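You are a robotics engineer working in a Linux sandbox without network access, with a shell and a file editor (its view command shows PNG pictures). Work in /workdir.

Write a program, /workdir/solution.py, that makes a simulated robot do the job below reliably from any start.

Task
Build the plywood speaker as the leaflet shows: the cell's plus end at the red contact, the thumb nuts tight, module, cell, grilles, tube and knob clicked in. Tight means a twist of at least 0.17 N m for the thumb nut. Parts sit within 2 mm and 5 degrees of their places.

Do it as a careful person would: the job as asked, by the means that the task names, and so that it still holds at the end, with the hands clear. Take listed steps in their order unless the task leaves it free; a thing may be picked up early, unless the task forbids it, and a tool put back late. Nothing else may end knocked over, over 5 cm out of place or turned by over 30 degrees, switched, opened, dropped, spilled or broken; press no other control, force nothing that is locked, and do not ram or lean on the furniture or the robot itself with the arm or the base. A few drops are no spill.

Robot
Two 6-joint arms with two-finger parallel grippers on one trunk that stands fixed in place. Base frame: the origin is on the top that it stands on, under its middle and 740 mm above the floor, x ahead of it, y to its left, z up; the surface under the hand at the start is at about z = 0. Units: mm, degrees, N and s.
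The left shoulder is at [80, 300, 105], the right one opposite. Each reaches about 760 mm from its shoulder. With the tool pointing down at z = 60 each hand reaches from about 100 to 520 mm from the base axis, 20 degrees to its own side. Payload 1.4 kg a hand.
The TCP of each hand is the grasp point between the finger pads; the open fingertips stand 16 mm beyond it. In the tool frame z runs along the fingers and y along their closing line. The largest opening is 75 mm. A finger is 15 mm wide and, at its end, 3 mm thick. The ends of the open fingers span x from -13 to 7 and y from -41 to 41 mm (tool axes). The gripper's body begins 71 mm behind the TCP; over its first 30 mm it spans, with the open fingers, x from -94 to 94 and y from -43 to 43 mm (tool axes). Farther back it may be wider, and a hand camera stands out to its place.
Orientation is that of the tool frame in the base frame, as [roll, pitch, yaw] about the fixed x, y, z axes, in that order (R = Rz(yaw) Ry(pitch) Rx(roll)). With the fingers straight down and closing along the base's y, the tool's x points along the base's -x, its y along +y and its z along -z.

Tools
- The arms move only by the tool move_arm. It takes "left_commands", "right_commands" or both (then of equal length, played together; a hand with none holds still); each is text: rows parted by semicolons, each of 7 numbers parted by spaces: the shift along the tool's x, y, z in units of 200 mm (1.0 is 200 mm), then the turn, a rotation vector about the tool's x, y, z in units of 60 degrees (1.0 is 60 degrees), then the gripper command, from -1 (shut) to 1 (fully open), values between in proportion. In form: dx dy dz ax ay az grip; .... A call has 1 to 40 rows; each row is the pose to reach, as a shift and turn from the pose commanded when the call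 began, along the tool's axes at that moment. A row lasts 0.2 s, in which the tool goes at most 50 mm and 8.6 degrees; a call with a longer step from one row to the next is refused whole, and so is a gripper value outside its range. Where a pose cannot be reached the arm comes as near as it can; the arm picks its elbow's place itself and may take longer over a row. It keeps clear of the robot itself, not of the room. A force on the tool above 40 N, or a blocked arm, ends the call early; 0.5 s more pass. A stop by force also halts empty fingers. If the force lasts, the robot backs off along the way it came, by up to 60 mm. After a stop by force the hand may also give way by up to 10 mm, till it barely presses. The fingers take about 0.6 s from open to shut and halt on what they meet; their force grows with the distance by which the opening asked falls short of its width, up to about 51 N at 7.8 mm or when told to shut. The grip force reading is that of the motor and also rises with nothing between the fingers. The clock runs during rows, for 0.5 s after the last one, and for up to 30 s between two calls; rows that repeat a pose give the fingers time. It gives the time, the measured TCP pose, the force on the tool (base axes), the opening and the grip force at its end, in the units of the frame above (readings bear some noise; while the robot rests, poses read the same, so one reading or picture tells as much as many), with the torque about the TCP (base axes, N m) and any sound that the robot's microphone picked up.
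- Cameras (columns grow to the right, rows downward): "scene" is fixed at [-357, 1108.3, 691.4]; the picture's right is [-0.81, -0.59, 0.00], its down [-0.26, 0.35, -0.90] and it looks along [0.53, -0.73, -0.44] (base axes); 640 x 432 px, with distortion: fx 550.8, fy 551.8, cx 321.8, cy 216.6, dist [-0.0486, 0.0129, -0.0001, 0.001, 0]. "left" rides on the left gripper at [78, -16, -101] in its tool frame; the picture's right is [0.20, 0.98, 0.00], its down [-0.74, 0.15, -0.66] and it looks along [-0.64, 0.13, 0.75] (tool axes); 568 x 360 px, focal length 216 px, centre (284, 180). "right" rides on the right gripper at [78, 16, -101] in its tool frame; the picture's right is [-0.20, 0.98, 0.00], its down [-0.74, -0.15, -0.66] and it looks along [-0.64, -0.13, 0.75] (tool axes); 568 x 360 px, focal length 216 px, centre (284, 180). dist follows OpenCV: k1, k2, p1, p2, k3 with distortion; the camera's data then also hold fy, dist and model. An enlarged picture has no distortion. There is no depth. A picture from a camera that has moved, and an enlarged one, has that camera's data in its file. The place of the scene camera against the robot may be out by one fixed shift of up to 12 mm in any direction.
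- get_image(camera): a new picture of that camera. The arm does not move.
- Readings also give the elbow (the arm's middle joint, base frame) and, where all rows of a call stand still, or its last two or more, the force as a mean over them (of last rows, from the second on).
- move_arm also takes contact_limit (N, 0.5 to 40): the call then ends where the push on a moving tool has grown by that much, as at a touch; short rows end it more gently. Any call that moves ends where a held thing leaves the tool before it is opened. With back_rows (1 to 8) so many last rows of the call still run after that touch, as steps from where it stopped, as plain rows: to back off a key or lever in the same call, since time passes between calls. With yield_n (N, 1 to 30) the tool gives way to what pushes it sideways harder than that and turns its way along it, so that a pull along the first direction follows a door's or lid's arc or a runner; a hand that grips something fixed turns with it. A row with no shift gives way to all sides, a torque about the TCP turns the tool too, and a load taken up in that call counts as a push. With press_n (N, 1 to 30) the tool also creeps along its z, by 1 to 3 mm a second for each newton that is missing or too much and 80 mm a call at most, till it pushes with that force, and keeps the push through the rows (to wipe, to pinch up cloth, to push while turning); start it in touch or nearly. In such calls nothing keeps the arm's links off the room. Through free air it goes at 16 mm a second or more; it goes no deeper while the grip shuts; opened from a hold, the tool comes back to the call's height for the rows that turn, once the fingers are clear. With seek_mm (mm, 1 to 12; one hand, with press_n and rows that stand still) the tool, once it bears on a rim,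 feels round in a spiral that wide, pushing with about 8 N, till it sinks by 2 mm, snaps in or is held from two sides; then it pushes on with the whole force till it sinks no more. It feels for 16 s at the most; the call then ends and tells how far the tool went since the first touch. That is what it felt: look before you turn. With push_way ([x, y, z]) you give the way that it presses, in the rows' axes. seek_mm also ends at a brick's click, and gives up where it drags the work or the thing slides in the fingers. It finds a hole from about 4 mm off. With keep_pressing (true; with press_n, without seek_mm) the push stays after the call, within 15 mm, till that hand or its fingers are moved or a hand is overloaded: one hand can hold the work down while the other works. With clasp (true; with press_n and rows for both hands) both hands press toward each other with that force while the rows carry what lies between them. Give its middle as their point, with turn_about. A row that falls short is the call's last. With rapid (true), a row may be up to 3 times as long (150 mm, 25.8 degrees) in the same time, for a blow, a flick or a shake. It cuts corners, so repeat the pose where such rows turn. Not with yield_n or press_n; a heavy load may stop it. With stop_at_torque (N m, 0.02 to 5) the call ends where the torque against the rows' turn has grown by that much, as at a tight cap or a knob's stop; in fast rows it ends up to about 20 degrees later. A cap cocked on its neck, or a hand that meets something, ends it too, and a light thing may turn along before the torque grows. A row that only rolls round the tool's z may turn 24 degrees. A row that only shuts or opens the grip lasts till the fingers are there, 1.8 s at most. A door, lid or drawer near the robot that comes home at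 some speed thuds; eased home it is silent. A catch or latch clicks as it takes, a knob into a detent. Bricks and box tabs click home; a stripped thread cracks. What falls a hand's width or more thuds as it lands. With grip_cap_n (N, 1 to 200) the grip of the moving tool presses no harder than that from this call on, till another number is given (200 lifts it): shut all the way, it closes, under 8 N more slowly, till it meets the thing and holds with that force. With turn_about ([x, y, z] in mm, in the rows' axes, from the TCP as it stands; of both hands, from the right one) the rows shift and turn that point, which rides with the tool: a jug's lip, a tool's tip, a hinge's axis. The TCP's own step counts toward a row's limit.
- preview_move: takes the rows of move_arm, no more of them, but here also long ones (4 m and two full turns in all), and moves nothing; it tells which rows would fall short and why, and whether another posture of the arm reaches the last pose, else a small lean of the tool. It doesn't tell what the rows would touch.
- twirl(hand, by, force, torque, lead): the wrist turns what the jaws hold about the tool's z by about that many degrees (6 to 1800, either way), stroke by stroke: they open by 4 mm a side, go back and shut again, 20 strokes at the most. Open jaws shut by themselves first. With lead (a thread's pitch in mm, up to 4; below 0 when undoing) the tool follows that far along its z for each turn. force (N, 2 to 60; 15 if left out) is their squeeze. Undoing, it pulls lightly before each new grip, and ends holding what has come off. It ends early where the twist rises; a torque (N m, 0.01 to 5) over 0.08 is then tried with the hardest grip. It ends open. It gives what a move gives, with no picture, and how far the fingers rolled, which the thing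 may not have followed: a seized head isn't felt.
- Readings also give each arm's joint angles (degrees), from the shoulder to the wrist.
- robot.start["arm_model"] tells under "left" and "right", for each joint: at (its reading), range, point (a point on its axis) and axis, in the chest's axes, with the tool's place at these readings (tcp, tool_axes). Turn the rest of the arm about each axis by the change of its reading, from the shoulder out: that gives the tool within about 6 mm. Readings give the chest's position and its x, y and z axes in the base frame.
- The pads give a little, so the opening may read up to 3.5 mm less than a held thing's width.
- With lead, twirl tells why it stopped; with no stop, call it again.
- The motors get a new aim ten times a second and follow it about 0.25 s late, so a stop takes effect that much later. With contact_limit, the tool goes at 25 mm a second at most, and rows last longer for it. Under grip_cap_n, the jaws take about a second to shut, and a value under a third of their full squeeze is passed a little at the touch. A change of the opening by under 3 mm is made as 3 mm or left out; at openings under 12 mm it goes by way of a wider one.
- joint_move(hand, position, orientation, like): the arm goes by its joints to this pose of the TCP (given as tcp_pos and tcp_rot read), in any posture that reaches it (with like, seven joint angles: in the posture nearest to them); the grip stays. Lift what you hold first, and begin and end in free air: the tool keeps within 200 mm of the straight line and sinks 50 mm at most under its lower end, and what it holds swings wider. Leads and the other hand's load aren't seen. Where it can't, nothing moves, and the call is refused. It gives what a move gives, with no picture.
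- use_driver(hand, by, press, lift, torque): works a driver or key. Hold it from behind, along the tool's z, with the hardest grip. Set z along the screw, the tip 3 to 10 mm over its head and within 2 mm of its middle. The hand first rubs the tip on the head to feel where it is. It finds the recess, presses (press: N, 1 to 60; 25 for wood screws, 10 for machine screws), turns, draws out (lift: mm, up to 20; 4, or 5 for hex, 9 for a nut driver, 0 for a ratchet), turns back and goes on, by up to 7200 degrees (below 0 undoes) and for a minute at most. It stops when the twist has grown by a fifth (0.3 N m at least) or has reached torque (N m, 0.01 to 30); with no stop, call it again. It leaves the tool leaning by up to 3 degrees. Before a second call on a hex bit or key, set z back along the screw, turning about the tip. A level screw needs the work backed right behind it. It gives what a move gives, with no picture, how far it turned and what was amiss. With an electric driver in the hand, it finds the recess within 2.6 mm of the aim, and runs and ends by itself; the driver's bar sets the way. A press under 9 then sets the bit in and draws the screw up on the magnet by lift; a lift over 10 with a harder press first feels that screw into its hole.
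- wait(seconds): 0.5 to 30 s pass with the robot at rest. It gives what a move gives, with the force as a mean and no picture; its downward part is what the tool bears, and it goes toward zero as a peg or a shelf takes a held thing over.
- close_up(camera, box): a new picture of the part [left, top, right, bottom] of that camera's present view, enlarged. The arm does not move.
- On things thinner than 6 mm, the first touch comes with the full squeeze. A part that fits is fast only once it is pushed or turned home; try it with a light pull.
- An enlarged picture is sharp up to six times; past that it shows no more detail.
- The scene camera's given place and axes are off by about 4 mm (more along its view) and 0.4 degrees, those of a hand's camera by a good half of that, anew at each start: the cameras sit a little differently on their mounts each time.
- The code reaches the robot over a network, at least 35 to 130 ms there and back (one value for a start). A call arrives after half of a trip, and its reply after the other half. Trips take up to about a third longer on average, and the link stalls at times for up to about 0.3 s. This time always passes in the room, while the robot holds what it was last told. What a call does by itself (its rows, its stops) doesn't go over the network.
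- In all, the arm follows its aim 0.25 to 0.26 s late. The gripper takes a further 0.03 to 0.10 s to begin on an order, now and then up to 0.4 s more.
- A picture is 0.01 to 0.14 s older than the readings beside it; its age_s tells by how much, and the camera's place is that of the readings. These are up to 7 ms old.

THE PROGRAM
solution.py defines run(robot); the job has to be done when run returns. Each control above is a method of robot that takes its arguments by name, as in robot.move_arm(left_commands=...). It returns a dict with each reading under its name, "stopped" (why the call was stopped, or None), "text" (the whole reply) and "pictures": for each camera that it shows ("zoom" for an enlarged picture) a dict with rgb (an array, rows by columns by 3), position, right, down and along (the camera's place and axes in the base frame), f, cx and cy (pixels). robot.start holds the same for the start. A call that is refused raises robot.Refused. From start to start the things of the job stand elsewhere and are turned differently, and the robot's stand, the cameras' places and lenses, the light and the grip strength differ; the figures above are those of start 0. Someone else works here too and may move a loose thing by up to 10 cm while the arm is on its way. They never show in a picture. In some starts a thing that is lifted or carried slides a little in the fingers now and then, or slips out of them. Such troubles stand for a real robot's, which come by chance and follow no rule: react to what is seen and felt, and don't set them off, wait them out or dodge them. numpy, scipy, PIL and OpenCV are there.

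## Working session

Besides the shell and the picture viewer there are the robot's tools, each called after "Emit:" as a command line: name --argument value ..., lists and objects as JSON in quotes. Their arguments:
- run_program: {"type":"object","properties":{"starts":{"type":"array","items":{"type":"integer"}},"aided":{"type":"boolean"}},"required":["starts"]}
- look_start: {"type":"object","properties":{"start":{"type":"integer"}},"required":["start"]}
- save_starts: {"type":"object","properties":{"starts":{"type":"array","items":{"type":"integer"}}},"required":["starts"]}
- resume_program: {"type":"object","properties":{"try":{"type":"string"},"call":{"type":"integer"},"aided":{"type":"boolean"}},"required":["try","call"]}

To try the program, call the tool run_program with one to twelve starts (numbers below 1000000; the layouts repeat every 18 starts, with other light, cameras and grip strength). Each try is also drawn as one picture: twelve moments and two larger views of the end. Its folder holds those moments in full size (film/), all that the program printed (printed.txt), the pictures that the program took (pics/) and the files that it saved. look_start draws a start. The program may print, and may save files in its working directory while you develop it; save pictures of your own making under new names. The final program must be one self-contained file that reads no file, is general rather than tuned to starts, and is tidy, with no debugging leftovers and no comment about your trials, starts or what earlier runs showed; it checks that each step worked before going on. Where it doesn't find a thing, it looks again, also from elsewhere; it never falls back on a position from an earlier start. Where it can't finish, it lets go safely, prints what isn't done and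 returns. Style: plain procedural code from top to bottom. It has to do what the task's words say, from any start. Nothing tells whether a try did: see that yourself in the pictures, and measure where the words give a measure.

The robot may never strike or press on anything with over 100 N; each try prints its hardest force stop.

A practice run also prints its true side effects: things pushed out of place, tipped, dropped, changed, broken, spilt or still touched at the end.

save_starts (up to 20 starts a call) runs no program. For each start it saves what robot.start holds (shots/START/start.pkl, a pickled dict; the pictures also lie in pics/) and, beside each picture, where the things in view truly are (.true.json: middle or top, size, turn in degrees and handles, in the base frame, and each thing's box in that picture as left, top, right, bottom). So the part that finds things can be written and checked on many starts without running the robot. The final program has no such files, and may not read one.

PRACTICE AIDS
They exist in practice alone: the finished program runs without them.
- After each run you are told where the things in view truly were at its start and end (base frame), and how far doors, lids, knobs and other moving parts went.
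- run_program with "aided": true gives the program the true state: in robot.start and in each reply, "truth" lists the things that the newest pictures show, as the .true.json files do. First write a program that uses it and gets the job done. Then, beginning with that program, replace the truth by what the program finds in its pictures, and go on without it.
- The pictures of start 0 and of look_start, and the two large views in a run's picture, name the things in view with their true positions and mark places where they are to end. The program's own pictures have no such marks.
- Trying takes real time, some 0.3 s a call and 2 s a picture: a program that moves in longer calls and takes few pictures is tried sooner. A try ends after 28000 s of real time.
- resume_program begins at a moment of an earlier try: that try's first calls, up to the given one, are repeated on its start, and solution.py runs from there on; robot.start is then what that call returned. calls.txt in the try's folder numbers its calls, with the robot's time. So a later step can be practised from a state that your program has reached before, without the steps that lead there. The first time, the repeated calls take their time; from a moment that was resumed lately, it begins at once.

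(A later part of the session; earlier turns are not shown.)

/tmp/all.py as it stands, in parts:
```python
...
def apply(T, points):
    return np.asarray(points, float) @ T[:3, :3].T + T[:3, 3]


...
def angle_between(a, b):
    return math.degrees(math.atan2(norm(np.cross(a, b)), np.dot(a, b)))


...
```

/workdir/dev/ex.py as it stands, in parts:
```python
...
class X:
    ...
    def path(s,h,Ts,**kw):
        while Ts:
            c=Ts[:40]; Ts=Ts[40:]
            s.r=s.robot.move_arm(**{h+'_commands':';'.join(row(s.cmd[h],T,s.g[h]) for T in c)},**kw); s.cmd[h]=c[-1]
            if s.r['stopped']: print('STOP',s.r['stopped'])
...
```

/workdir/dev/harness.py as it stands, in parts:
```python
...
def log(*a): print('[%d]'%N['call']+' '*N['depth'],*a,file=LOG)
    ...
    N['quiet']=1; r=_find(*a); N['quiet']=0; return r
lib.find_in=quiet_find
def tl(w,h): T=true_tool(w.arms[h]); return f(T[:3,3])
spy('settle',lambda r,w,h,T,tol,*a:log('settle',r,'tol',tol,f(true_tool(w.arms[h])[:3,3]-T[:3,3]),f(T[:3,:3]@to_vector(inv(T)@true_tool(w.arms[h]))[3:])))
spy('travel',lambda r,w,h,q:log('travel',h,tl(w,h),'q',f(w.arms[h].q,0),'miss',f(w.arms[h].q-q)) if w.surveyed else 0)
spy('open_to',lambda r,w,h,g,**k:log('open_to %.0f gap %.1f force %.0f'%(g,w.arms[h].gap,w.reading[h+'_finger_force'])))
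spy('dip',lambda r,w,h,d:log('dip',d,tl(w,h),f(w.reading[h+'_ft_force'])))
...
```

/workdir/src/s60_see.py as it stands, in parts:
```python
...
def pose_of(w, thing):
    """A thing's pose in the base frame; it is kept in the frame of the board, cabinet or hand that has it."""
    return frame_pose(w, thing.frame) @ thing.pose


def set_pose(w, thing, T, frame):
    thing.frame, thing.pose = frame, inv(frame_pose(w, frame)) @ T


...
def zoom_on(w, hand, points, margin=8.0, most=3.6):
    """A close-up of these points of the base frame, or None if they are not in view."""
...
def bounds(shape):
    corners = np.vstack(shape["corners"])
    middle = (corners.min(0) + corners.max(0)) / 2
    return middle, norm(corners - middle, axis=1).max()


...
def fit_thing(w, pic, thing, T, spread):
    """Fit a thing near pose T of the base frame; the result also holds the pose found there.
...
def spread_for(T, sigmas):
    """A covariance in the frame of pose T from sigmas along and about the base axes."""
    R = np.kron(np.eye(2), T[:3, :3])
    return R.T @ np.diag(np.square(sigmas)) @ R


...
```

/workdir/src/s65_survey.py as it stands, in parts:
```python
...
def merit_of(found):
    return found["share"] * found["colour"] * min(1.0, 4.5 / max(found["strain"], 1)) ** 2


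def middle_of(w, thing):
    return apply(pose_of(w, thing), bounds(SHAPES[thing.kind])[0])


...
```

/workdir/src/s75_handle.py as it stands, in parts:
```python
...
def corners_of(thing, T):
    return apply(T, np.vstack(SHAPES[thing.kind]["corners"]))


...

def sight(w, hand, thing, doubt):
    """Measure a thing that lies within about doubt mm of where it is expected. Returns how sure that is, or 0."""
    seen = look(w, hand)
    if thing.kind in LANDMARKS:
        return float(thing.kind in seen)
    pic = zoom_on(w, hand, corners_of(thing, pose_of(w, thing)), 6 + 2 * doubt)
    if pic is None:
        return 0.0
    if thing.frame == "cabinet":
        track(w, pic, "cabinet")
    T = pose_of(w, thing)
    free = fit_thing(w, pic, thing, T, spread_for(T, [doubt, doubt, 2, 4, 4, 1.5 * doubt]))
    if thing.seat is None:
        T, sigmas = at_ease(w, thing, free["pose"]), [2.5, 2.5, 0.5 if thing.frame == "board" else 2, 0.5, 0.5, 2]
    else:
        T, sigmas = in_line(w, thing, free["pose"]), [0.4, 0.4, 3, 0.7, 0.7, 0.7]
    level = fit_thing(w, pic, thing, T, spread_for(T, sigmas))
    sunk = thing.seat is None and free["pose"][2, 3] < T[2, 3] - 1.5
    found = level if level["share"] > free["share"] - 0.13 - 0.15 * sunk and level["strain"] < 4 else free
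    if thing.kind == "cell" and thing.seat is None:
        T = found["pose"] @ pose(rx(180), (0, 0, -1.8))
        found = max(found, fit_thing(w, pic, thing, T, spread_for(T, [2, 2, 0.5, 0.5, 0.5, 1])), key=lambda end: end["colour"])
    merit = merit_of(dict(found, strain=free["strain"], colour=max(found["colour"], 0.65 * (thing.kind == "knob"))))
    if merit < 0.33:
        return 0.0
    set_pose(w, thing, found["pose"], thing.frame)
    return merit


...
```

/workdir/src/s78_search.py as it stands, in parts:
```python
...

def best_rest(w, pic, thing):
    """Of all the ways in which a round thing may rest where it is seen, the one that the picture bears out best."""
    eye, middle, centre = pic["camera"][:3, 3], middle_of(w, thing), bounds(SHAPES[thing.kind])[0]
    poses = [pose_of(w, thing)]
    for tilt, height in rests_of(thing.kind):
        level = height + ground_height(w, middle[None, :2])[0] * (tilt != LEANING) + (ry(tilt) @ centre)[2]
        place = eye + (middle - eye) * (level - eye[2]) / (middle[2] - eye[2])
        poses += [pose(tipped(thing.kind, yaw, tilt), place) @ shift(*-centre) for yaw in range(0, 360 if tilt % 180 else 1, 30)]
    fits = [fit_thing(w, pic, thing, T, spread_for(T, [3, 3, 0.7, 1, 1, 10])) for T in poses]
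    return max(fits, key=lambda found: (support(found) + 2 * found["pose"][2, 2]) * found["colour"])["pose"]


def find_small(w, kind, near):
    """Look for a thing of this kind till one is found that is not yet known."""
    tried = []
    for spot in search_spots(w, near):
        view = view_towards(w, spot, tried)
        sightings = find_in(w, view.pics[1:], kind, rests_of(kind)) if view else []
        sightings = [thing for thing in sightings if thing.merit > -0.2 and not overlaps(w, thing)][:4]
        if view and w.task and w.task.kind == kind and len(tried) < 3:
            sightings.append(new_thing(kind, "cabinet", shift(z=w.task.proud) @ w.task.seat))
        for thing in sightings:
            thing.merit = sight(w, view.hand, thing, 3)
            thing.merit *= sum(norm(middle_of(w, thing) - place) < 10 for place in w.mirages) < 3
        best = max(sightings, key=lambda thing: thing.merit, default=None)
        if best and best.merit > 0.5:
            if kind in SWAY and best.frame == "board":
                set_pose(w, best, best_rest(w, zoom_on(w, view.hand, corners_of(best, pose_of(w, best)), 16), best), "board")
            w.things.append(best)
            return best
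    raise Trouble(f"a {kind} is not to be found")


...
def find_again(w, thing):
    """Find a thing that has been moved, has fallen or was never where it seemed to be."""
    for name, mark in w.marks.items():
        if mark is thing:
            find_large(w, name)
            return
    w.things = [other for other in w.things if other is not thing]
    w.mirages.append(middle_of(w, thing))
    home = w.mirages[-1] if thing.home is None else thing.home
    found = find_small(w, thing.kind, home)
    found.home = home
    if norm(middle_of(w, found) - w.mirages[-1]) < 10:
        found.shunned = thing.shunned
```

View /workdir/v/a.png

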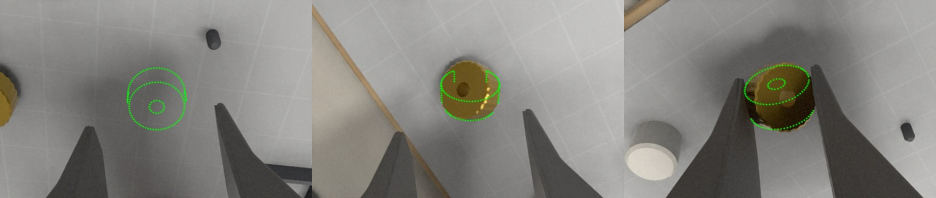

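```bash
cd /workdir; cat > /tmp/e10.py <<'EOF'
import sys,re; sys.path.insert(0,'dev'); from ed import *
s=open('src/s78_search.py').read(); a=s.index('def best_rest'); b=s.index('def find_small'); code=s[a:b]; open('src/s78_search.py','w').write(s[:a]+s[b:])
sub('src/s75_handle.py','def sight(w, hand',code+'def sight(w, hand')
sub('src/s78_search.py','''            if kind in SWAY and best.frame == "board":
                set_pose(w, best, best_rest(w, zoom_on(w, view.hand, corners_of(best, pose_of(w, best)), 16), best), "board")
''','')
sub('src/s78_search.py','''            thing.merit = sight(w, view.hand, thing, 3)
''','''            thing.home = near
            thing.merit = sight(w, view.hand, thing, 3)
''')
sub('src/s78_search.py','''    home = w.mirages[-1] if thing.home is None else thing.home
    found = find_small(w, thing.kind, home)
    found.home = home
''','''    found = find_small(w, thing.kind, w.mirages[-1] if thing.home is None else thing.home)
''')
sub('src/s75_handle.py','''    if thing.seat is None:
        T, sigmas = at_ease''','''    if thing.kind in SWAY and thing.frame == "board" and 0.15 < merit_of(free) < (0.5 if thing.home is None else 1):
        T = best_rest(w, pic, thing.kind, free["pose"], thing)
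        free = fit_thing(w, pic, thing, T, spread_for(T, [2, 2, 2, 4, 4, 4]))
    if thing.seat is None:
        T, sigmas = at_ease''')
sub('src/s75_handle.py','best_rest(w, pic, thing.kind, free["pose"], thing)','best_rest(w, pic, thing, free["pose"])')
sub('src/s75_handle.py','def best_rest(w, pic, thing):','def best_rest(w, pic, thing, T):')
sub('src/s75_handle.py','''    eye, middle, centre = pic["camera"][:3, 3], middle_of(w, thing), bounds(SHAPES[thing.kind])[0]
    poses = [pose_of(w, thing)]
''','''    eye, centre, poses = pic["camera"][:3, 3], bounds(SHAPES[thing.kind])[0], [T]
    middle = apply(T, centre)
''')
sub('src/s75_handle.py','fits = [fit_thing(w, pic, thing, T, spread_for(T, [3, 3, 0.7, 1, 1, 10])) for T in poses]','fits = [fit_thing(w, pic, thing, U, spread_for(U, [3, 3, 0.7, 1, 1, 10])) for U in poses]')
sub('dev/harness.py','lib.find_in=quiet_find','''lib.find_in=quiet_find
_br=lib.best_rest
def quiet_rest(w,p,t,T):
    N['quiet']=1; r=_br(w,p,t,T); N['quiet']=0; log('best_rest tilt %.0f -> %.0f'%(angle_between(T[:3,2],[0,0,1]),angle_between(r[:3,2],[0,0,1]))); return r
lib.best_rest=quiet_rest''')
EOF
python3 /tmp/e10.py; L=runs/041_start39/log.txt; grep -E "PLAN (nut|grille)|FOUND|PRINT|FINAL (nut|gri)|thud|force on" $L | cut -c1-90 | tail -n +3 | head -32; grep -v "fit#" $L | awk -F'[][]' '$2>=690 && $2<=815' | grep -E "watch|held_fast|lower_in" | cut -c1-70 | tail -8
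```

```text
[336] PLAN nut (212 -235 26) right cost 3.7 lean 0 stop None t=431
[402] FINAL nut (-0.60 0.15 4.94)(-0.3 0.0 0.0)
[402] PLAN nut (266 -236 26) right cost 6.9 lean 15 stop None t=507
[440] FINAL nut (-0.38 0.48 4.31)(-0.8 0.3 0.0)
[440] PLAN nut (196 -328 26) right cost 0.4 lean 0 stop None t=554
[815] PRINT trouble: the nut does not go into its place
[1101] PRINT trouble: the nut does not go into its place
[1273] FINAL nut (0.22 0.48 5.80)(-0.3 -0.2 0.0)
[1273] PLAN nut (271 -346 26) right cost 0.1 lean 0 stop None t=1537
[1310] FINAL nut (0.09 -0.04 6.38)(-0.0 -0.3 0.0)
[1424] PLAN grille (420 -224 21) right cost 1.0 lean 0 stop None t=1743
[1460] FINAL grille (-0.14 -0.22 0.12)(0.1 -0.1 0.0)
[1460] PLAN grille (490 -371 19) right cost 6.8 lean 1 stop None t=1790
[1463] PRINT trouble: the grille is not where it was
[1484] FOUND grille (555.2 -376.0 18.6) tilt 19 merit 0.56
[1484] PRINT trouble: the grille is not where it was
[1505] FOUND grille (558.2 -377.1 18.5) tilt 19 merit 0.53
[1505] PRINT trouble: the grille is not where it was
[1526] FOUND grille (559.0 -378.8 22.0) tilt 1 merit 0.67
[1526] PLAN grille (559 -379 22) right cost 7.0 lean 17 stop None t=1839
[1533] PLAN grille (577 -385 10) right cost 9.7 lean 18 stop None t=1850
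[1613]      ! move_arm stopped in row 3 (left hand): the force on the tool passed its limi
[1619] PRINT trouble: the grille does not sit in its place
[1619] PLAN grille (229 77 89) right cost 4.2 lean 8 stop None t=1964
[1673] FINAL grille (0.28 -0.12 -0.42)(-0.5 0.1 0.0)
[796] watch (0.24 -0.65 12.08)(0.4 0.3 -2.1)
[799] watch (0.34 -0.44 11.96)(0.4 0.4 -2.0)
[801] watch (0.33 -0.47 11.95)(0.4 0.4 -2.0)
[810]  watch (1.44 -1.63 7.77)(0.2 0.4 -0.2)
[810] lower_in False
[811] held_fast False (188.1 -123.6 108.3)
[814] watch (0.16 -0.51 13.46)(-0.6 -0.5 -0.0)
[815] held_fast False (189.3 -122.2 114.9)
```

```bash
cd /workdir && ls && wc -l src/*.py && cat dev/harness.py
```

```text
dev
pics
runs
shots
solution.py
src
start0
v
    21 src/s00_head.py
    70 src/s10_geom.py
   108 src/s20_arm.py
   240 src/s30_fit.py
    94 src/s35_filter.py
   151 src/s40_shapes.py
   147 src/s45_colours.py
   271 src/s50_move.py
   247 src/s60_see.py
   184 src/s65_survey.py
   145 src/s70_plan.py
   249 src/s75_handle.py
    79 src/s78_search.py
   218 src/s80_fit_in.py
   142 src/s85_nuts.py
   165 src/s90_run.py
  2531 total
# dev wrapper: logging, annotated pictures, checkpoints
import sys,os,traceback; sys.path.insert(0,'/workdir/dev')
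os.environ['OMP_NUM_THREADS']='1'; os.environ['OPENBLAS_NUM_THREADS']='1'
import lib
from lib import *
LOG=open('log.txt','a',buffering=1); N=dict(call=0,pic=0,depth=0)
def log(*a): print('[%d]'%N['call']+' '*N['depth'],*a,file=LOG)
def f(v,n=1): return '('+' '.join(('%.'+str(n)+'f')%x for x in np.ravel(v))+')'
class Spy:
    def __init__(s,r): s.r=r; s.start=r.start; s.Refused=r.Refused
    def __getattr__(s,k):
        fn=getattr(s.r,k)
        def g(**kw):
            out=fn(**kw); N['call']+=1; t=out.get('text','')
            snd=[l for l in t.split('\n') if any(x in l.lower() for x in('click','thud','crack','sound','heard','short','could not','reach'))]
            if out.get('stopped') or snd or k in('twirl',): log('   !',k,out.get('stopped'),snd, t if k=='twirl' and N.get('verbose') else '')
            return out
        return g
def spy(name,after):
    fn=getattr(lib,name)
    def g(*a,**kw):
        N['depth']+=1
        try: r=fn(*a,**kw)
        finally: N['depth']-=1
        after(r,*a,**kw); return r
    setattr(lib,name,g)
def keep(pic,items,tag):
    N['pic']+=1; os.makedirs('dbg',exist_ok=True); cv2.imwrite('dbg/%03d_%s.jpg'%(N['pic'],tag),draw(pic,items),[1,88]); return N['pic']
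def fit_log(r,w,pic,thing,T,spread):
    if not w.surveyed or N.get('quiet'): return
    n=keep(pic,[(SHAPES[thing.kind],r['T'],blockers(w,pic,SHAPES[thing.kind],r['T'],thing))],thing.kind)
    if thing.kind in SMALL_KINDS:
        names={id(s):k for k,s in SHAPES.items()}; arm=w.arms[pic['hand']]
        pickle.dump(dict(pic={k:v for k,v in pic.items() if k not in('tones','distances','colours','rgb','fingers')},jpg=cv2.imencode('.jpg',pic['rgb'],[1,97])[1],gap=arm.gap,T=r['T'],guess=inv(pic['camera'])@T,spread=spread,kind=thing.kind,frame=thing.frame,seat=thing.seat,board=w.marks['board'].pose,cabinet=pose_of(w,w.marks['cabinet']),tool=true_tool(arm),blockers=[(names.get(id(b[0]),'fingers'),b[1],b[2]) for b in blockers(w,pic,SHAPES[thing.kind],r['T'],thing)]),open('dbg/%03d.pkl'%n,'wb'))
    if not N.get('nofit'): log('fit#%d'%n,thing.kind,'z%.1f'%(pic['f']/216),'e%.2f c%.2f n%d s%.1f'%(r['share'],r['colour'],r['count'],r['strain']),'d',f(r['pose'][:3,3]-T[:3,3]),f(T[:3,:3]@to_vector(inv(T)@r['pose'])[3:]))
spy('fit_thing',fit_log)
_find=lib.find_in
def quiet_find(*a):
    N['quiet']=1; r=_find(*a); N['quiet']=0; return r
lib.find_in=quiet_find
_br=lib.best_rest
def quiet_rest(w,p,t,T):
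    N['quiet']=1; r=_br(w,p,t,T); N['quiet']=0; log('best_rest tilt %.0f -> %.0f'%(angle_between(T[:3,2],[0,0,1]),angle_between(r[:3,2],[0,0,1]))); return r
lib.best_rest=quiet_rest
def tl(w,h): T=true_tool(w.arms[h]); return f(T[:3,3])
spy('settle',lambda r,w,h,T,tol,*a:log('settle',r,'tol',tol,f(true_tool(w.arms[h])[:3,3]-T[:3,3]),f(T[:3,:3]@to_vector(inv(T)@true_tool(w.arms[h]))[3:])))
spy('travel',lambda r,w,h,q:log('travel',h,tl(w,h),'q',f(w.arms[h].q,0),'miss',f(w.arms[h].q-q)) if w.surveyed else 0)
spy('open_to',lambda r,w,h,g,**k:log('open_to %.0f gap %.1f force %.0f'%(g,w.arms[h].gap,w.reading[h+'_finger_force'])))
spy('dip',lambda r,w,h,d:log('dip',d,tl(w,h),f(w.reading[h+'_ft_force'])))
spy('plan_move',lambda p,w,t,g,l:log('PLAN',t.kind,f(pose_of(w,t)[:3,3],0),p.hand,'cost %.1f'%p.cost,'lean %.0f'%angle_between(p.tool[:3,2],[0,0,-1]),'stop',None if p.stops is None else f(p.stops[0][:3,3],0),'t=%.0f'%w.reading['t']))
spy('measure_held',lambda r,w,h,pic=None:log('held',f(w.arms[h].held.pose[:3,3]),'z',f(w.arms[h].held.pose[:3,2],3),'gap %.1f'%w.arms[h].gap))
def things(w):
    for t in w.things: T=pose_of(w,t); log(t.kind,f(T[:3,3]),'yaw %.1f tilt %.1f merit %.1f'%(heading(T[:3,0]),angle_between(T[:3,2],[0,0,1]),t.merit))
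def save(w,tag):
    r=w.robot; w.robot=None; pickle.dump((w,dict(N,jobs=len(JOBS))),open(f'state_{tag}.pkl','wb')); w.robot=r; log('SAVED',tag,'call',N['call'],'t',w.reading['t'])
def load(robot,path):
    w,n=pickle.load(open(path,'rb')); w.robot=Spy(robot); w.__dict__.setdefault('hunches',[]); N['call']=n['call']; [a.__dict__.setdefault('bearing',False) for a in w.arms.values()]; [t.__dict__.setdefault(k,None) for t in w.things for k in ('seat','home')]; del JOBS[:len(JOBS)-n.get('jobs',15)]; return w

def rel(w,thing,seat):
    T=inv(w.marks['cabinet'].pose)@pose_of(w,thing); return f(T[:3,3]-seat[:3,3],2)+f(seat[:3,:3]@to_vector(inv(seat)@T)[3:])
def snap(w,hand,pts,tag,margin=14):
    p=zoom_on(w,hand,pts,margin); N['pic']+=1; cv2.imwrite('dbg/%03d_%s.jpg'%(N['pic'],tag),draw(p,[]),[1,90]); log('snap',N['pic'],tag)
for nm in ('sink','push','shake'):
    if hasattr(lib,nm): spy(nm,lambda r,w,h,*a,nm=nm:log(nm,f([x for x in a if np.ndim(x)==0]),tl(w,h),'F',f(w.reading[h+'_ft_force']),'clicks',w.clicks))
spy('watch',lambda r,w,t,seat,*a:log('watch',rel(w,t,seat)))
spy('lower_in',lambda r,*a:log('lower_in',r))
spy('twist_on',lambda r,w,h:N.setdefault('tw',[]).append('%.2f/%.2f'%(r,w.reading[h+'_moment'][2])))
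spy('tighten',lambda r,w,h,n:log('tighten %.2f'%r,' '.join(N.pop('tw',[])),'cab',f(w.marks['cabinet'].pose[:3,3]),'%.1f'%heading(w.marks['cabinet'].pose[:3,0])))
spy('regrip',lambda r,w,h,n,*a:log('regrip nut',f(n.pose[:3,3]),'q6 %.0f'%w.arms[h].q[5],'wall %.0f'%(time.time()-T0),'hold',f(w.reading[OTHER[h]+'_ft_force'],0),'t %.0f'%w.reading['t']))
_settle=lib.settle; _send=lib.send
def send(w,h,aims,**k):
    r=_send(w,h,aims,**k)
    if 'trace' in N: N['trace'].append(w.arms[h].q.copy())
    return r
lib.send=send
def settle(w,h,T,tol,*a):
    N['trace']=[w.arms[h].q.copy()]
    try: r=_settle(w,h,T,tol,*a)
    finally: tr=N.pop('trace')
    if not r and norm(true_tool(w.arms[h])[:3,3]-T[:3,3])>2.5: g=joints_for(w.arms[h],T); log('TRACE goal',f(g,0),' '.join(f(q-g) for q in tr[:8]))
    return r
lib.settle=settle
def truth(w,names=None):
    tr=w.robot.get_image(camera='scene').get('truth')
    if tr is None: return
    for t in (tr if isinstance(tr,list) else tr.get('things',[])):
        if names is None or any(n in str(t.get('name','')) for n in names): log('TRUTH',t['name'],t['centre'],t['yaw'],t['tilt'],t['foot_top_z'])

JOBS=list_jobs()
def _print(*a):
    log('PRINT',*a); print('[%d]'%N['call'],str(' '.join(map(str,a)))[:90])
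    if isinstance(a[-1],Exception) and not isinstance(a[-1],Trouble): log('PRINT CRASH',traceback.format_exc())
lib.print=_print
_install=lib.install
def install(w,task):
    if not hasattr(task,'began'): task.began=1; save(w,'%02d'%(15-len(JOBS))); log('=====',task.kind,'t=%.0f'%w.reading['t'],'wall %.0f'%(time.time()-T0))
    _install(w,task)
    if task.kind!='panel': log('FINAL',task.kind,rel(w,task.thing,task.seat@pose(rz(heading((inv(task.seat)@inv(w.marks['cabinet'].pose)@pose_of(w,task.thing))[:3,0])))))
lib.install=install; T0=time.time()
_survey=lib.survey
def survey(w):
    _study=lib.study_views
    def study(w,views): r=w.robot; w.robot=None; pickle.dump((w,views),open('views.pkl','wb')); w.robot=r; _study(w,views)
    lib.study_views=study; _survey(w); lib.study_views=_study; things(w); save(w,'survey')
lib.survey=survey
spy('find_small',lambda t,w,k,n:log('FOUND',k,f(pose_of(w,t)[:3,3]),'tilt %.0f merit %.2f'%(angle_between(pose_of(w,t)[:3,2],[0,0,1]),t.merit)))
spy('find_large',lambda t,w,k:log('FOUND',k,f(w.marks[k].pose[:3,3]),'%.1f'%heading(w.marks[k].pose[:3,0])))
START=int(os.getcwd().split('start')[-1].split('_')[0]) if 'start' in os.getcwd() else -1
spy('held_fast',lambda r,w,h:log('held_fast',r,tl(w,h)))
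spy('press_on',lambda r,w,t:log('PRESSED',t.kind,'clicked',clicked(w,t)))
def go(robot,state=None,nuts=True,nopush=()):
    if not nuts: lib.screw_down=lambda w,t:None
    if START in nopush:
        _ph=lib.push_home; lib.push_home=lambda w,h,t,*a:_ph(w,h,t,*a) if w.arms[h].held is None or a or not t.press else None
    w=load(robot,state) if state else new_world(Spy(robot))
    try: lib.build(w,JOBS)
    except Exception: log('PRINT CRASH',traceback.format_exc()); raise
    finally: log('END t=%.0f wall %.0f cpu %.0f'%(w.reading['t'],time.time()-T0,time.process_time())); save(w,'end')
```

```bash
cd /workdir && cat src/s90_run.py && cat src/s80_fit_in.py
```

```text
# ---------------------------------------------------------------- the job

def held_thing(w):
    return next((arm.held for arm in w.arms.values() if arm.held), None)


def next_part(w, task):
    """The loose thing of the task's kind that lies nearest to its seat."""
    goal = apply(w.marks["cabinet"].pose, task.seat[:3, 3])
    loose = [thing for thing in w.things if thing.kind == task.kind and not thing.done]
    return min(loose, key=lambda thing: norm(middle_of(w, thing) - goal)) if loose else find_small(w, task.kind, goal)


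def fetch(w, task):
    """Get a part into a hand in a way that lets it go into its seat. Returns it, and the seat as it will lie there."""
    cabinet = w.marks["cabinet"]
    for _ in range(8):
        thing, stops = held_thing(w), None
        if thing is None:
            thing = next_part(w, task)
            plan = plan_move(w, thing, [cabinet.pose @ task.seat], task.entry + 4)
            if not take(w, thing, plan):
                continue
            stops = plan.stops
        cost, T = way_to_put(w, thing, [cabinet.pose @ task.seat], task.entry + 4)
        if stops and way_to_put(w, thing, stops, 10)[1] is not None:
            set_down(w, thing, stops)
        elif cost < 25:
            return thing, inv(cabinet.pose) @ T
        else:
            put_aside(w, thing)
    raise Trouble(f"no grip takes the {task.kind} to its place")


def height_in_seat(w, task, thing):
    """How high a thing stands over the task's seat, or None if it does not lie in it."""
    T = inv(w.marks["cabinet"].pose) @ pose_of(w, thing)
    off = T[:3, 3] - task.seat[:3, 3]
    inside = norm(off[:2]) < 4.5 and off[2] < task.proud + 4.5 and angle_between(T[:3, 2], task.seat[:3, 2]) < 10
    return off[2] if inside and thing.kind == task.kind and thing.frame not in SIDE else None


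def put_in(w, task):
    """Fetch a part, put it into its seat and let go. A nut that its stud has caught is never pulled away."""
    thing, seat = fetch(w, task)
    hand = thing.frame
    try:
        lead_in(w, thing, task, seat)
    except Trouble:
        if thing.kind != "nut" or not held_fast(w, hand):
            raise
    if thing.kind != "nut":
        push_home(w, hand, task)
    task.thing, thing.shunned, thing.seat = thing, [], seat
    let_go(w, hand, "cabinet")
    if thing.kind == "nut":
        thing.pose = shift(z=task.proud) @ seat
    if thing.kind != "panel":
        sight(w, hand, thing, 2)


def install(w, task):
    """Put one part in its place and make it fast; after a trouble this goes on where it was."""
    if task.thing is None:
        task.thing = next((thing for thing in w.things if height_in_seat(w, task, thing) is not None), None)
    if task.thing is None:
        put_in(w, task)
    if task.kind == "panel":
        close_cabinet(w)
        return
    for _ in range(4):
        height = height_in_seat(w, task, task.thing)
        if clicked(w, task):
            return
        if height is None:
            task.thing = None
            raise Trouble(f"the {task.kind} does not sit in its place")
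        if task.kind == "nut":
            screw_down(w, task)
            return
        if task.press is None and height < 1.6:
            return
        press_on(w, task)
    raise Trouble(f"the {task.kind} does not go home")


def clear_hands(w):
    """Lift the hands off the work. Returns a thing that has slipped from the fingers, if any."""
    lost = None
    for hand, arm in w.arms.items():
        if arm.held and abs(arm.gap - arm.held.width) > 4.5:
            lost, arm.held = arm.held, None
            set_pose(w, lost, pose_of(w, lost), "base" if lost.kind in LANDMARKS else "board")
        arm.bearing = False
        if true_tool(arm)[2, 3] < 135:
            relax(w, hand)
            if arm.held is None and arm.grip < -0.99 and arm.gap > 2:
                open_to(w, hand, arm.gap + 14)
            rise(w, hand, min(50, 140 - true_tool(arm)[2, 3]))
    return lost


def persist(w, step, *arguments):
    """Do a step; after a trouble lift the hands, find what is missing and try again."""
    missing = []
    for attempt in range(10):
        try:
            if attempt:
                missing += filter(None, [clear_hands(w)])
            while missing:
                find_again(w, missing.pop())
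            step(w, *arguments)
            return
        except Exception as trouble:
            print("trouble:", trouble)
            if isinstance(trouble, Gone):
                missing.append(trouble.thing)
                for task in arguments:
                    task.thing = None if task.thing is trouble.thing else task.thing
    raise Trouble("too many troubles")


def find_the_rest(w):
    """Look for what the survey has missed; what stays hidden is looked for again when its turn comes."""
    for kind in SMALL_KINDS:
        for _ in range(KINDS[kind][0] - sum(thing.kind == kind for thing in w.things)):
            hunches = [thing for thing in w.hunches if thing.kind == kind and not overlaps(w, thing)]
            try:
                find_small(w, kind, middle_of(w, (hunches + [w.marks["board"]])[0]))
            except Trouble as trouble:
                print("trouble:", trouble)


def leave(w):
    """Put down what is still held and take both hands away."""
    for _ in range(3):
        try:
            clear_hands(w)
            if held_thing(w):
                put_aside(w, held_thing(w))
            for hand in SIDE:
                park(w, hand)
            return
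        except Exception as trouble:
            print("trouble:", trouble)
    print("Not done: taking the hands clear")


def build(w, jobs):
    try:
        if not w.surveyed:
            persist(w, survey)
            find_the_rest(w)
            persist(w, place_cabinet)
        while jobs:
            w.task, jobs[0].clicks = jobs[0], w.clicks
            persist(w, install, jobs[0])
            jobs.pop(0).thing.done = True
    except Trouble as trouble:
        print(f"Stopped: {trouble}. Not done:", ", ".join(task.kind for task in jobs))
    leave(w)


def run(robot):
    build(new_world(robot), list_jobs())
# ---------------------------------------------------------------- fitting a part into the cabinet

def job(kind, seat, entry, proud, foot, levers, tolerance=0.45, press=None):
    """A part's seat in the cabinet's frame, the heights over it at which the part first meets anything and at
    which it rests till it is pressed, the point that leads the way, how turns weigh against shifts, and for a
    part that clicks the height over its origin and the opening at which fingertips can press on it."""
    return SimpleNamespace(kind=kind, seat=seat, entry=entry, proud=proud, foot=np.array(foot, float), levers=levers,
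                           tolerance=tolerance, clear=4.5 if kind == "panel" else 2.5, press=press, thing=None, clicks=0)


def list_jobs():
    """The parts in the leaflet's order."""
    jobs = [job("cell", pose(ry(90), (0, 22, -35)), 16, 6.5, (0, 0, 0), (0.1, 0.4, 0.3), 0.5, press=(9.1, 0)),
            job("module", shift(0, -24, -20.4), 5, 2, (0, -10, 0), (0.2, 0.3, 0.35), 0.4, press=(12, 7.5))]
    jobs += [job("partition", shift(x, 0, 0), 45.7, 0, (0, 0, -46), (0.6, 0.3, 0.5), 0.35) for x in (44, -44)]
    jobs += [job("panel", shift(0, 0, 5), 15, 0, (0, 0, -5), (0.5, 0.8, 2.0), 0.6)]
    jobs += [job("nut", shift(123 * a, 40 * b, 20), 10, 5.5, (0, 0, -15), (0.3, 0.3, 0.02)) for a, b in CORNERS]
    jobs += [job("driver", shift(x, 0, 11), 28, 0, (0, 0, -20), (0.4, 0.4, 0.02), 0.8) for x in (84, -84)]
    jobs += [job("grille", shift(x, 0, 15), 6, 2, (0, 0, -10), (0.5, 0.5, 0.02), press=(0, 53)) for x in (84, -84)]
    return jobs + [job("knob", shift(0, -24, 23.3), 12, 2, (0, 0, -16), (0.3, 0.3, 0.02), press=(0, 0)),
                   job("tube", shift(0, 22, 12), 23, 2, (0, 0, -30), (0.3, 0.3, 0.02), press=(0, 21.5))]


def misfit(w, thing, seat, foot):
    """How far the thing's leading point is from where it is in the seat, in the cabinet's axes."""
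    return apply(inv(w.marks["cabinet"].pose) @ pose_of(w, thing), foot) - apply(seat, foot)


def watch(w, thing, seat):
    """See the cabinet and the held thing together."""
    hand, cabinet = thing.frame, w.marks["cabinet"]
    seen = "cabinet" in look(w, hand)
    points = np.vstack([corners_of(thing, pose_of(w, thing)), corners_of(thing, cabinet.pose @ seat)])
    pic = zoom_on(w, hand, points, 14, 3.5)
    if not (track(w, pic, "cabinet") or seen or thing.kind == "panel"):
        raise Gone(cabinet)
    measure_held(w, hand, pic)


def tool_for(w, thing, seat, height):
    """The tool's pose when the held thing is so high over its seat."""
    return w.marks["cabinet"].pose @ shift(z=height) @ seat @ inv(thing.pose)


def approach(w, thing, task, seat):
    """Bring the held thing over its seat; the panel, which hides the cabinet, comes in from the side."""
    hand, arm = thing.frame, w.arms[thing.frame]
    if thing.kind != "panel":
        reach(w, hand, raised(arm, joints_for(arm, tool_for(w, thing, seat, task.entry + 4)), 8))
        watch(w, thing, seat)
        return
    reach(w, hand, joints_for(arm, tool_for(w, thing, shift(y=55) @ seat, 34)))
    for aside, height in ((55, 32), (26, 28)):
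        straight(w, hand, tool_for(w, thing, shift(y=aside) @ seat, height))
        if "cabinet" not in look(w, hand):
            raise Gone(w.marks["cabinet"])
        watch(w, thing, seat)
    straight(w, hand, tool_for(w, thing, seat, 25))


def line_up(w, thing, task, seat):
    """Hold the thing where a short swing of the shoulder takes it into its opening, correcting by sight."""
    hand, arm = thing.frame, w.arms[thing.frame]
    swing = np.eye(6)[1] * task.clear / jacobian(hand, arm.q)[2, 1]
    foot = apply(thing.pose, task.foot)
    for n in range(5):
        goal = true_tool(arm, joints_for(arm, tool_for(w, thing, seat, task.entry)) + swing)
        if n and norm((apply(goal, foot) - apply(true_tool(arm), foot)) * [1, 1, 0.4]) < task.tolerance:
            return
        settle(w, hand, goal, task.tolerance, foot, task.levers)
        watch(w, thing, seat)


def led_by(arm, step):
    """A step of the joints with the lead that their friction asks for."""
    return step + np.clip(step / 0.3, -1, 1) * arm.drag.mean(0)


def sink(w, hand, T, force):
    """Lead the tool down to pose T, and lean on it with this force."""
    arm = w.arms[hand]
    step = joints_for(arm, T) - arm.q
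    lead = led_by(arm, step) - step + pressing(arm, force)
    parts = np.linspace(0, 1, int(norm(T[:3, 3] - true_tool(arm)[:3, 3]) / 4) + 3)[1:]
    send(w, hand, [at_rest(arm, arm.q) + step * part + lead * min(2 * part, 1) for part in [*parts, 1]])


def shake(w, hand, size, force):
    """Bearing down lightly, move the tool a little to and fro, so that the thing finds its opening."""
    arm, aims = w.arms[hand], []
    middle, J = at_rest(arm, arm.q) + pressing(arm, force), jacobian(hand, arm.q)
    for way in ([1, 0, 0, 0, 0, 0], [0, 1, 0, 0, 0, 0], [0.7, 0.7, 0, 0, 0, 0.4], [0.7, -0.7, 0, 0, 0, -0.4]):
        step = led_by(arm, np.linalg.solve(J, np.multiply(way, size)))
        aims += [middle + step * part for part in (0.8, 1, -0.8, -1)]
    send(w, hand, aims + [middle] * 2)


def push(w, hand, force):
    """Press straight down, the force rising smoothly."""
    arm = w.arms[hand]
    start, end = arm.aim, at_rest(arm, arm.q) + pressing(arm, force)
    return send(w, hand, [start + (end - start) * part for part in (0.25, 0.5, 0.75, 1, 1)])


def clicked(w, task):
    return task.press is not None and w.clicks > task.clicks


def lower_in(w, thing, task, seat):
    """Lead the lined-up thing down till it bears on its seat, shaking it where it catches."""
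    hand, shakes = thing.frame, 0
    dip(w, hand, task.clear + 2.5)
    for _ in range(14):
        height = misfit(w, thing, seat, task.foot)[2]
        if height < task.proud + 0.5:
            break
        step = min(height + 1, 4 if height > task.entry - 7 else 14)
        sink(w, hand, tool_for(w, thing, seat, height - step), 1.5)
        reached = misfit(w, thing, seat, task.foot)[2]
        if reached > max(height - 0.5 * step, task.proud + 0.5):
            if shakes == 2:
                break
            shakes += 1
            shake(w, hand, 0.2 + 0.5 * shakes, 3)
    relax(w, hand)
    if clicked(w, task):
        return True
    watch(w, thing, seat)
    return misfit(w, thing, seat, task.foot)[2] < task.proud + min(0.4 * (task.entry - task.proud), 4)


def held_fast(w, hand):
    """Try the held thing with a light pull; where it does not come, the hand goes back."""
    arm = w.arms[hand]
    if not arm.sure:
        resync(w, hand)
    before = true_tool(arm)
    straight(w, hand, shift(z=7) @ before)
    if true_tool(arm)[2, 3] - before[2, 3] > 3.2:
        return False
    straight(w, hand, before)
    loosen(w, "cabinet", [2, 2, 0.3, 0.2, 0.2, 1.5])
    return True


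def lead_in(w, thing, task, seat):
    """Lead the held thing into its seat; where it catches, draw it back and try a little to the side."""
    hand = thing.frame
    approach(w, thing, task, seat)
    for n, (x, y) in enumerate(((0, 0), (0, 0), (0.7, 0), (-0.7, 0), (0, 0.7), (0, -0.7))):
        line_up(w, thing, task, shift(x, y) @ seat)
        if lower_in(w, thing, task, seat):
            return
        if n and task.press and misfit(w, thing, seat, task.foot)[2] < task.proud + 4.5:
            push_home(w, hand, task, 24)
        if clicked(w, task) or held_fast(w, hand):
            return
        straight(w, hand, tool_for(w, thing, seat, task.entry + task.clear + 2))
        watch(w, thing, seat)
    thing.shunned.append(w.arms[hand].q)
    raise Trouble(f"the {thing.kind} does not go into its place")


def push_home(w, hand, task, most=54):
    """Push harder and harder till the part clicks; one without a click only needs a light push."""
    for force in (6, 12, 18, 24, 30, 35, 39, 54) if task.press else (6, 12):
        if clicked(w, task) or force > most or push(w, hand, force):
            break
    push(w, hand, 2)


def sight_in_seat(w, hand, thing, doubt):
    """Measure a part that has been put in; it counts as gone only when looks from elsewhere miss it too."""
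    if sight(w, hand, thing, doubt) or sight(w, hand, thing, 5):
        thing.misses = 0
        return
    thing.shunned.append(w.arms[hand].q)
    thing.misses += 1
    raise Gone(thing) if thing.misses > 2 else Trouble(f"the {thing.kind} is not seen in its place")


def hover_over(w, thing, poses, gap, hands=tuple(SIDE)):
    """Bring a hand over the best of these tool poses, given in the thing's frame, and see the thing from there."""
    solids = obstacles(w, [thing])
    ways = [(*best_pose(w.arms[hand], solids, pose_of(w, thing) @ poses, gap, 15, thing.shunned), hand) for hand in hands]
    _, T, hand = min(ways, key=lambda way: way[0])
    if T is None:
        raise Trouble(f"no hand reaches the {thing.kind}")
    arm, relation = w.arms[hand], inv(pose_of(w, thing)) @ T
    arm.grip = max(gap, 38) / 37.5 - 1
    reach(w, hand, raised(arm, joints_for(arm, T), 32))
    sight_in_seat(w, hand, thing, 2.5)
    return hand, pose_of(w, thing) @ relation


def press_on(w, task):
    """Press a part that lies in its seat with the fingertips."""
    thing, (top, gap) = task.thing, task.press or (0, 0)
    T, along = pose_of(w, thing), heading(w.marks["cabinet"].pose[:3, 0])
    yaws = {"cell": (0, 90, 180, 270), "module": (0, 90, 180, 270), "partition": (0, 180)}.get(thing.kind, range(0, 360, 15))
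    poses = [inv(T) @ tool(T[:3, 3] + [0, 0, top + 16], along + yaw) @ shift(-1.3) for yaw in yaws]
    hand, T = hover_over(w, thing, np.array(poses), gap)
    open_to(w, hand, gap)
    straight(w, hand, shift(z=3) @ T)
    settle(w, hand, shift(z=3) @ T, 0.6, (0, 0, 16), (0.3, 0.3, 0.1))
    dip(w, hand, 5)
    push_home(w, hand, task)
    thing.shunned.append(w.arms[hand].q)
    rise(w, hand, 32)
    open_to(w, hand, max(gap, 38))
    sight(w, hand, thing, 2)


def close_cabinet(w):
    """With its panel on, the cabinet is known by another shape, and what lies inside is out of sight."""
    w.marks.pop("panel").done = True
    w.marks["cabinet"].kind = "speaker"
    w.things = [thing for thing in w.things if not thing.done]
```

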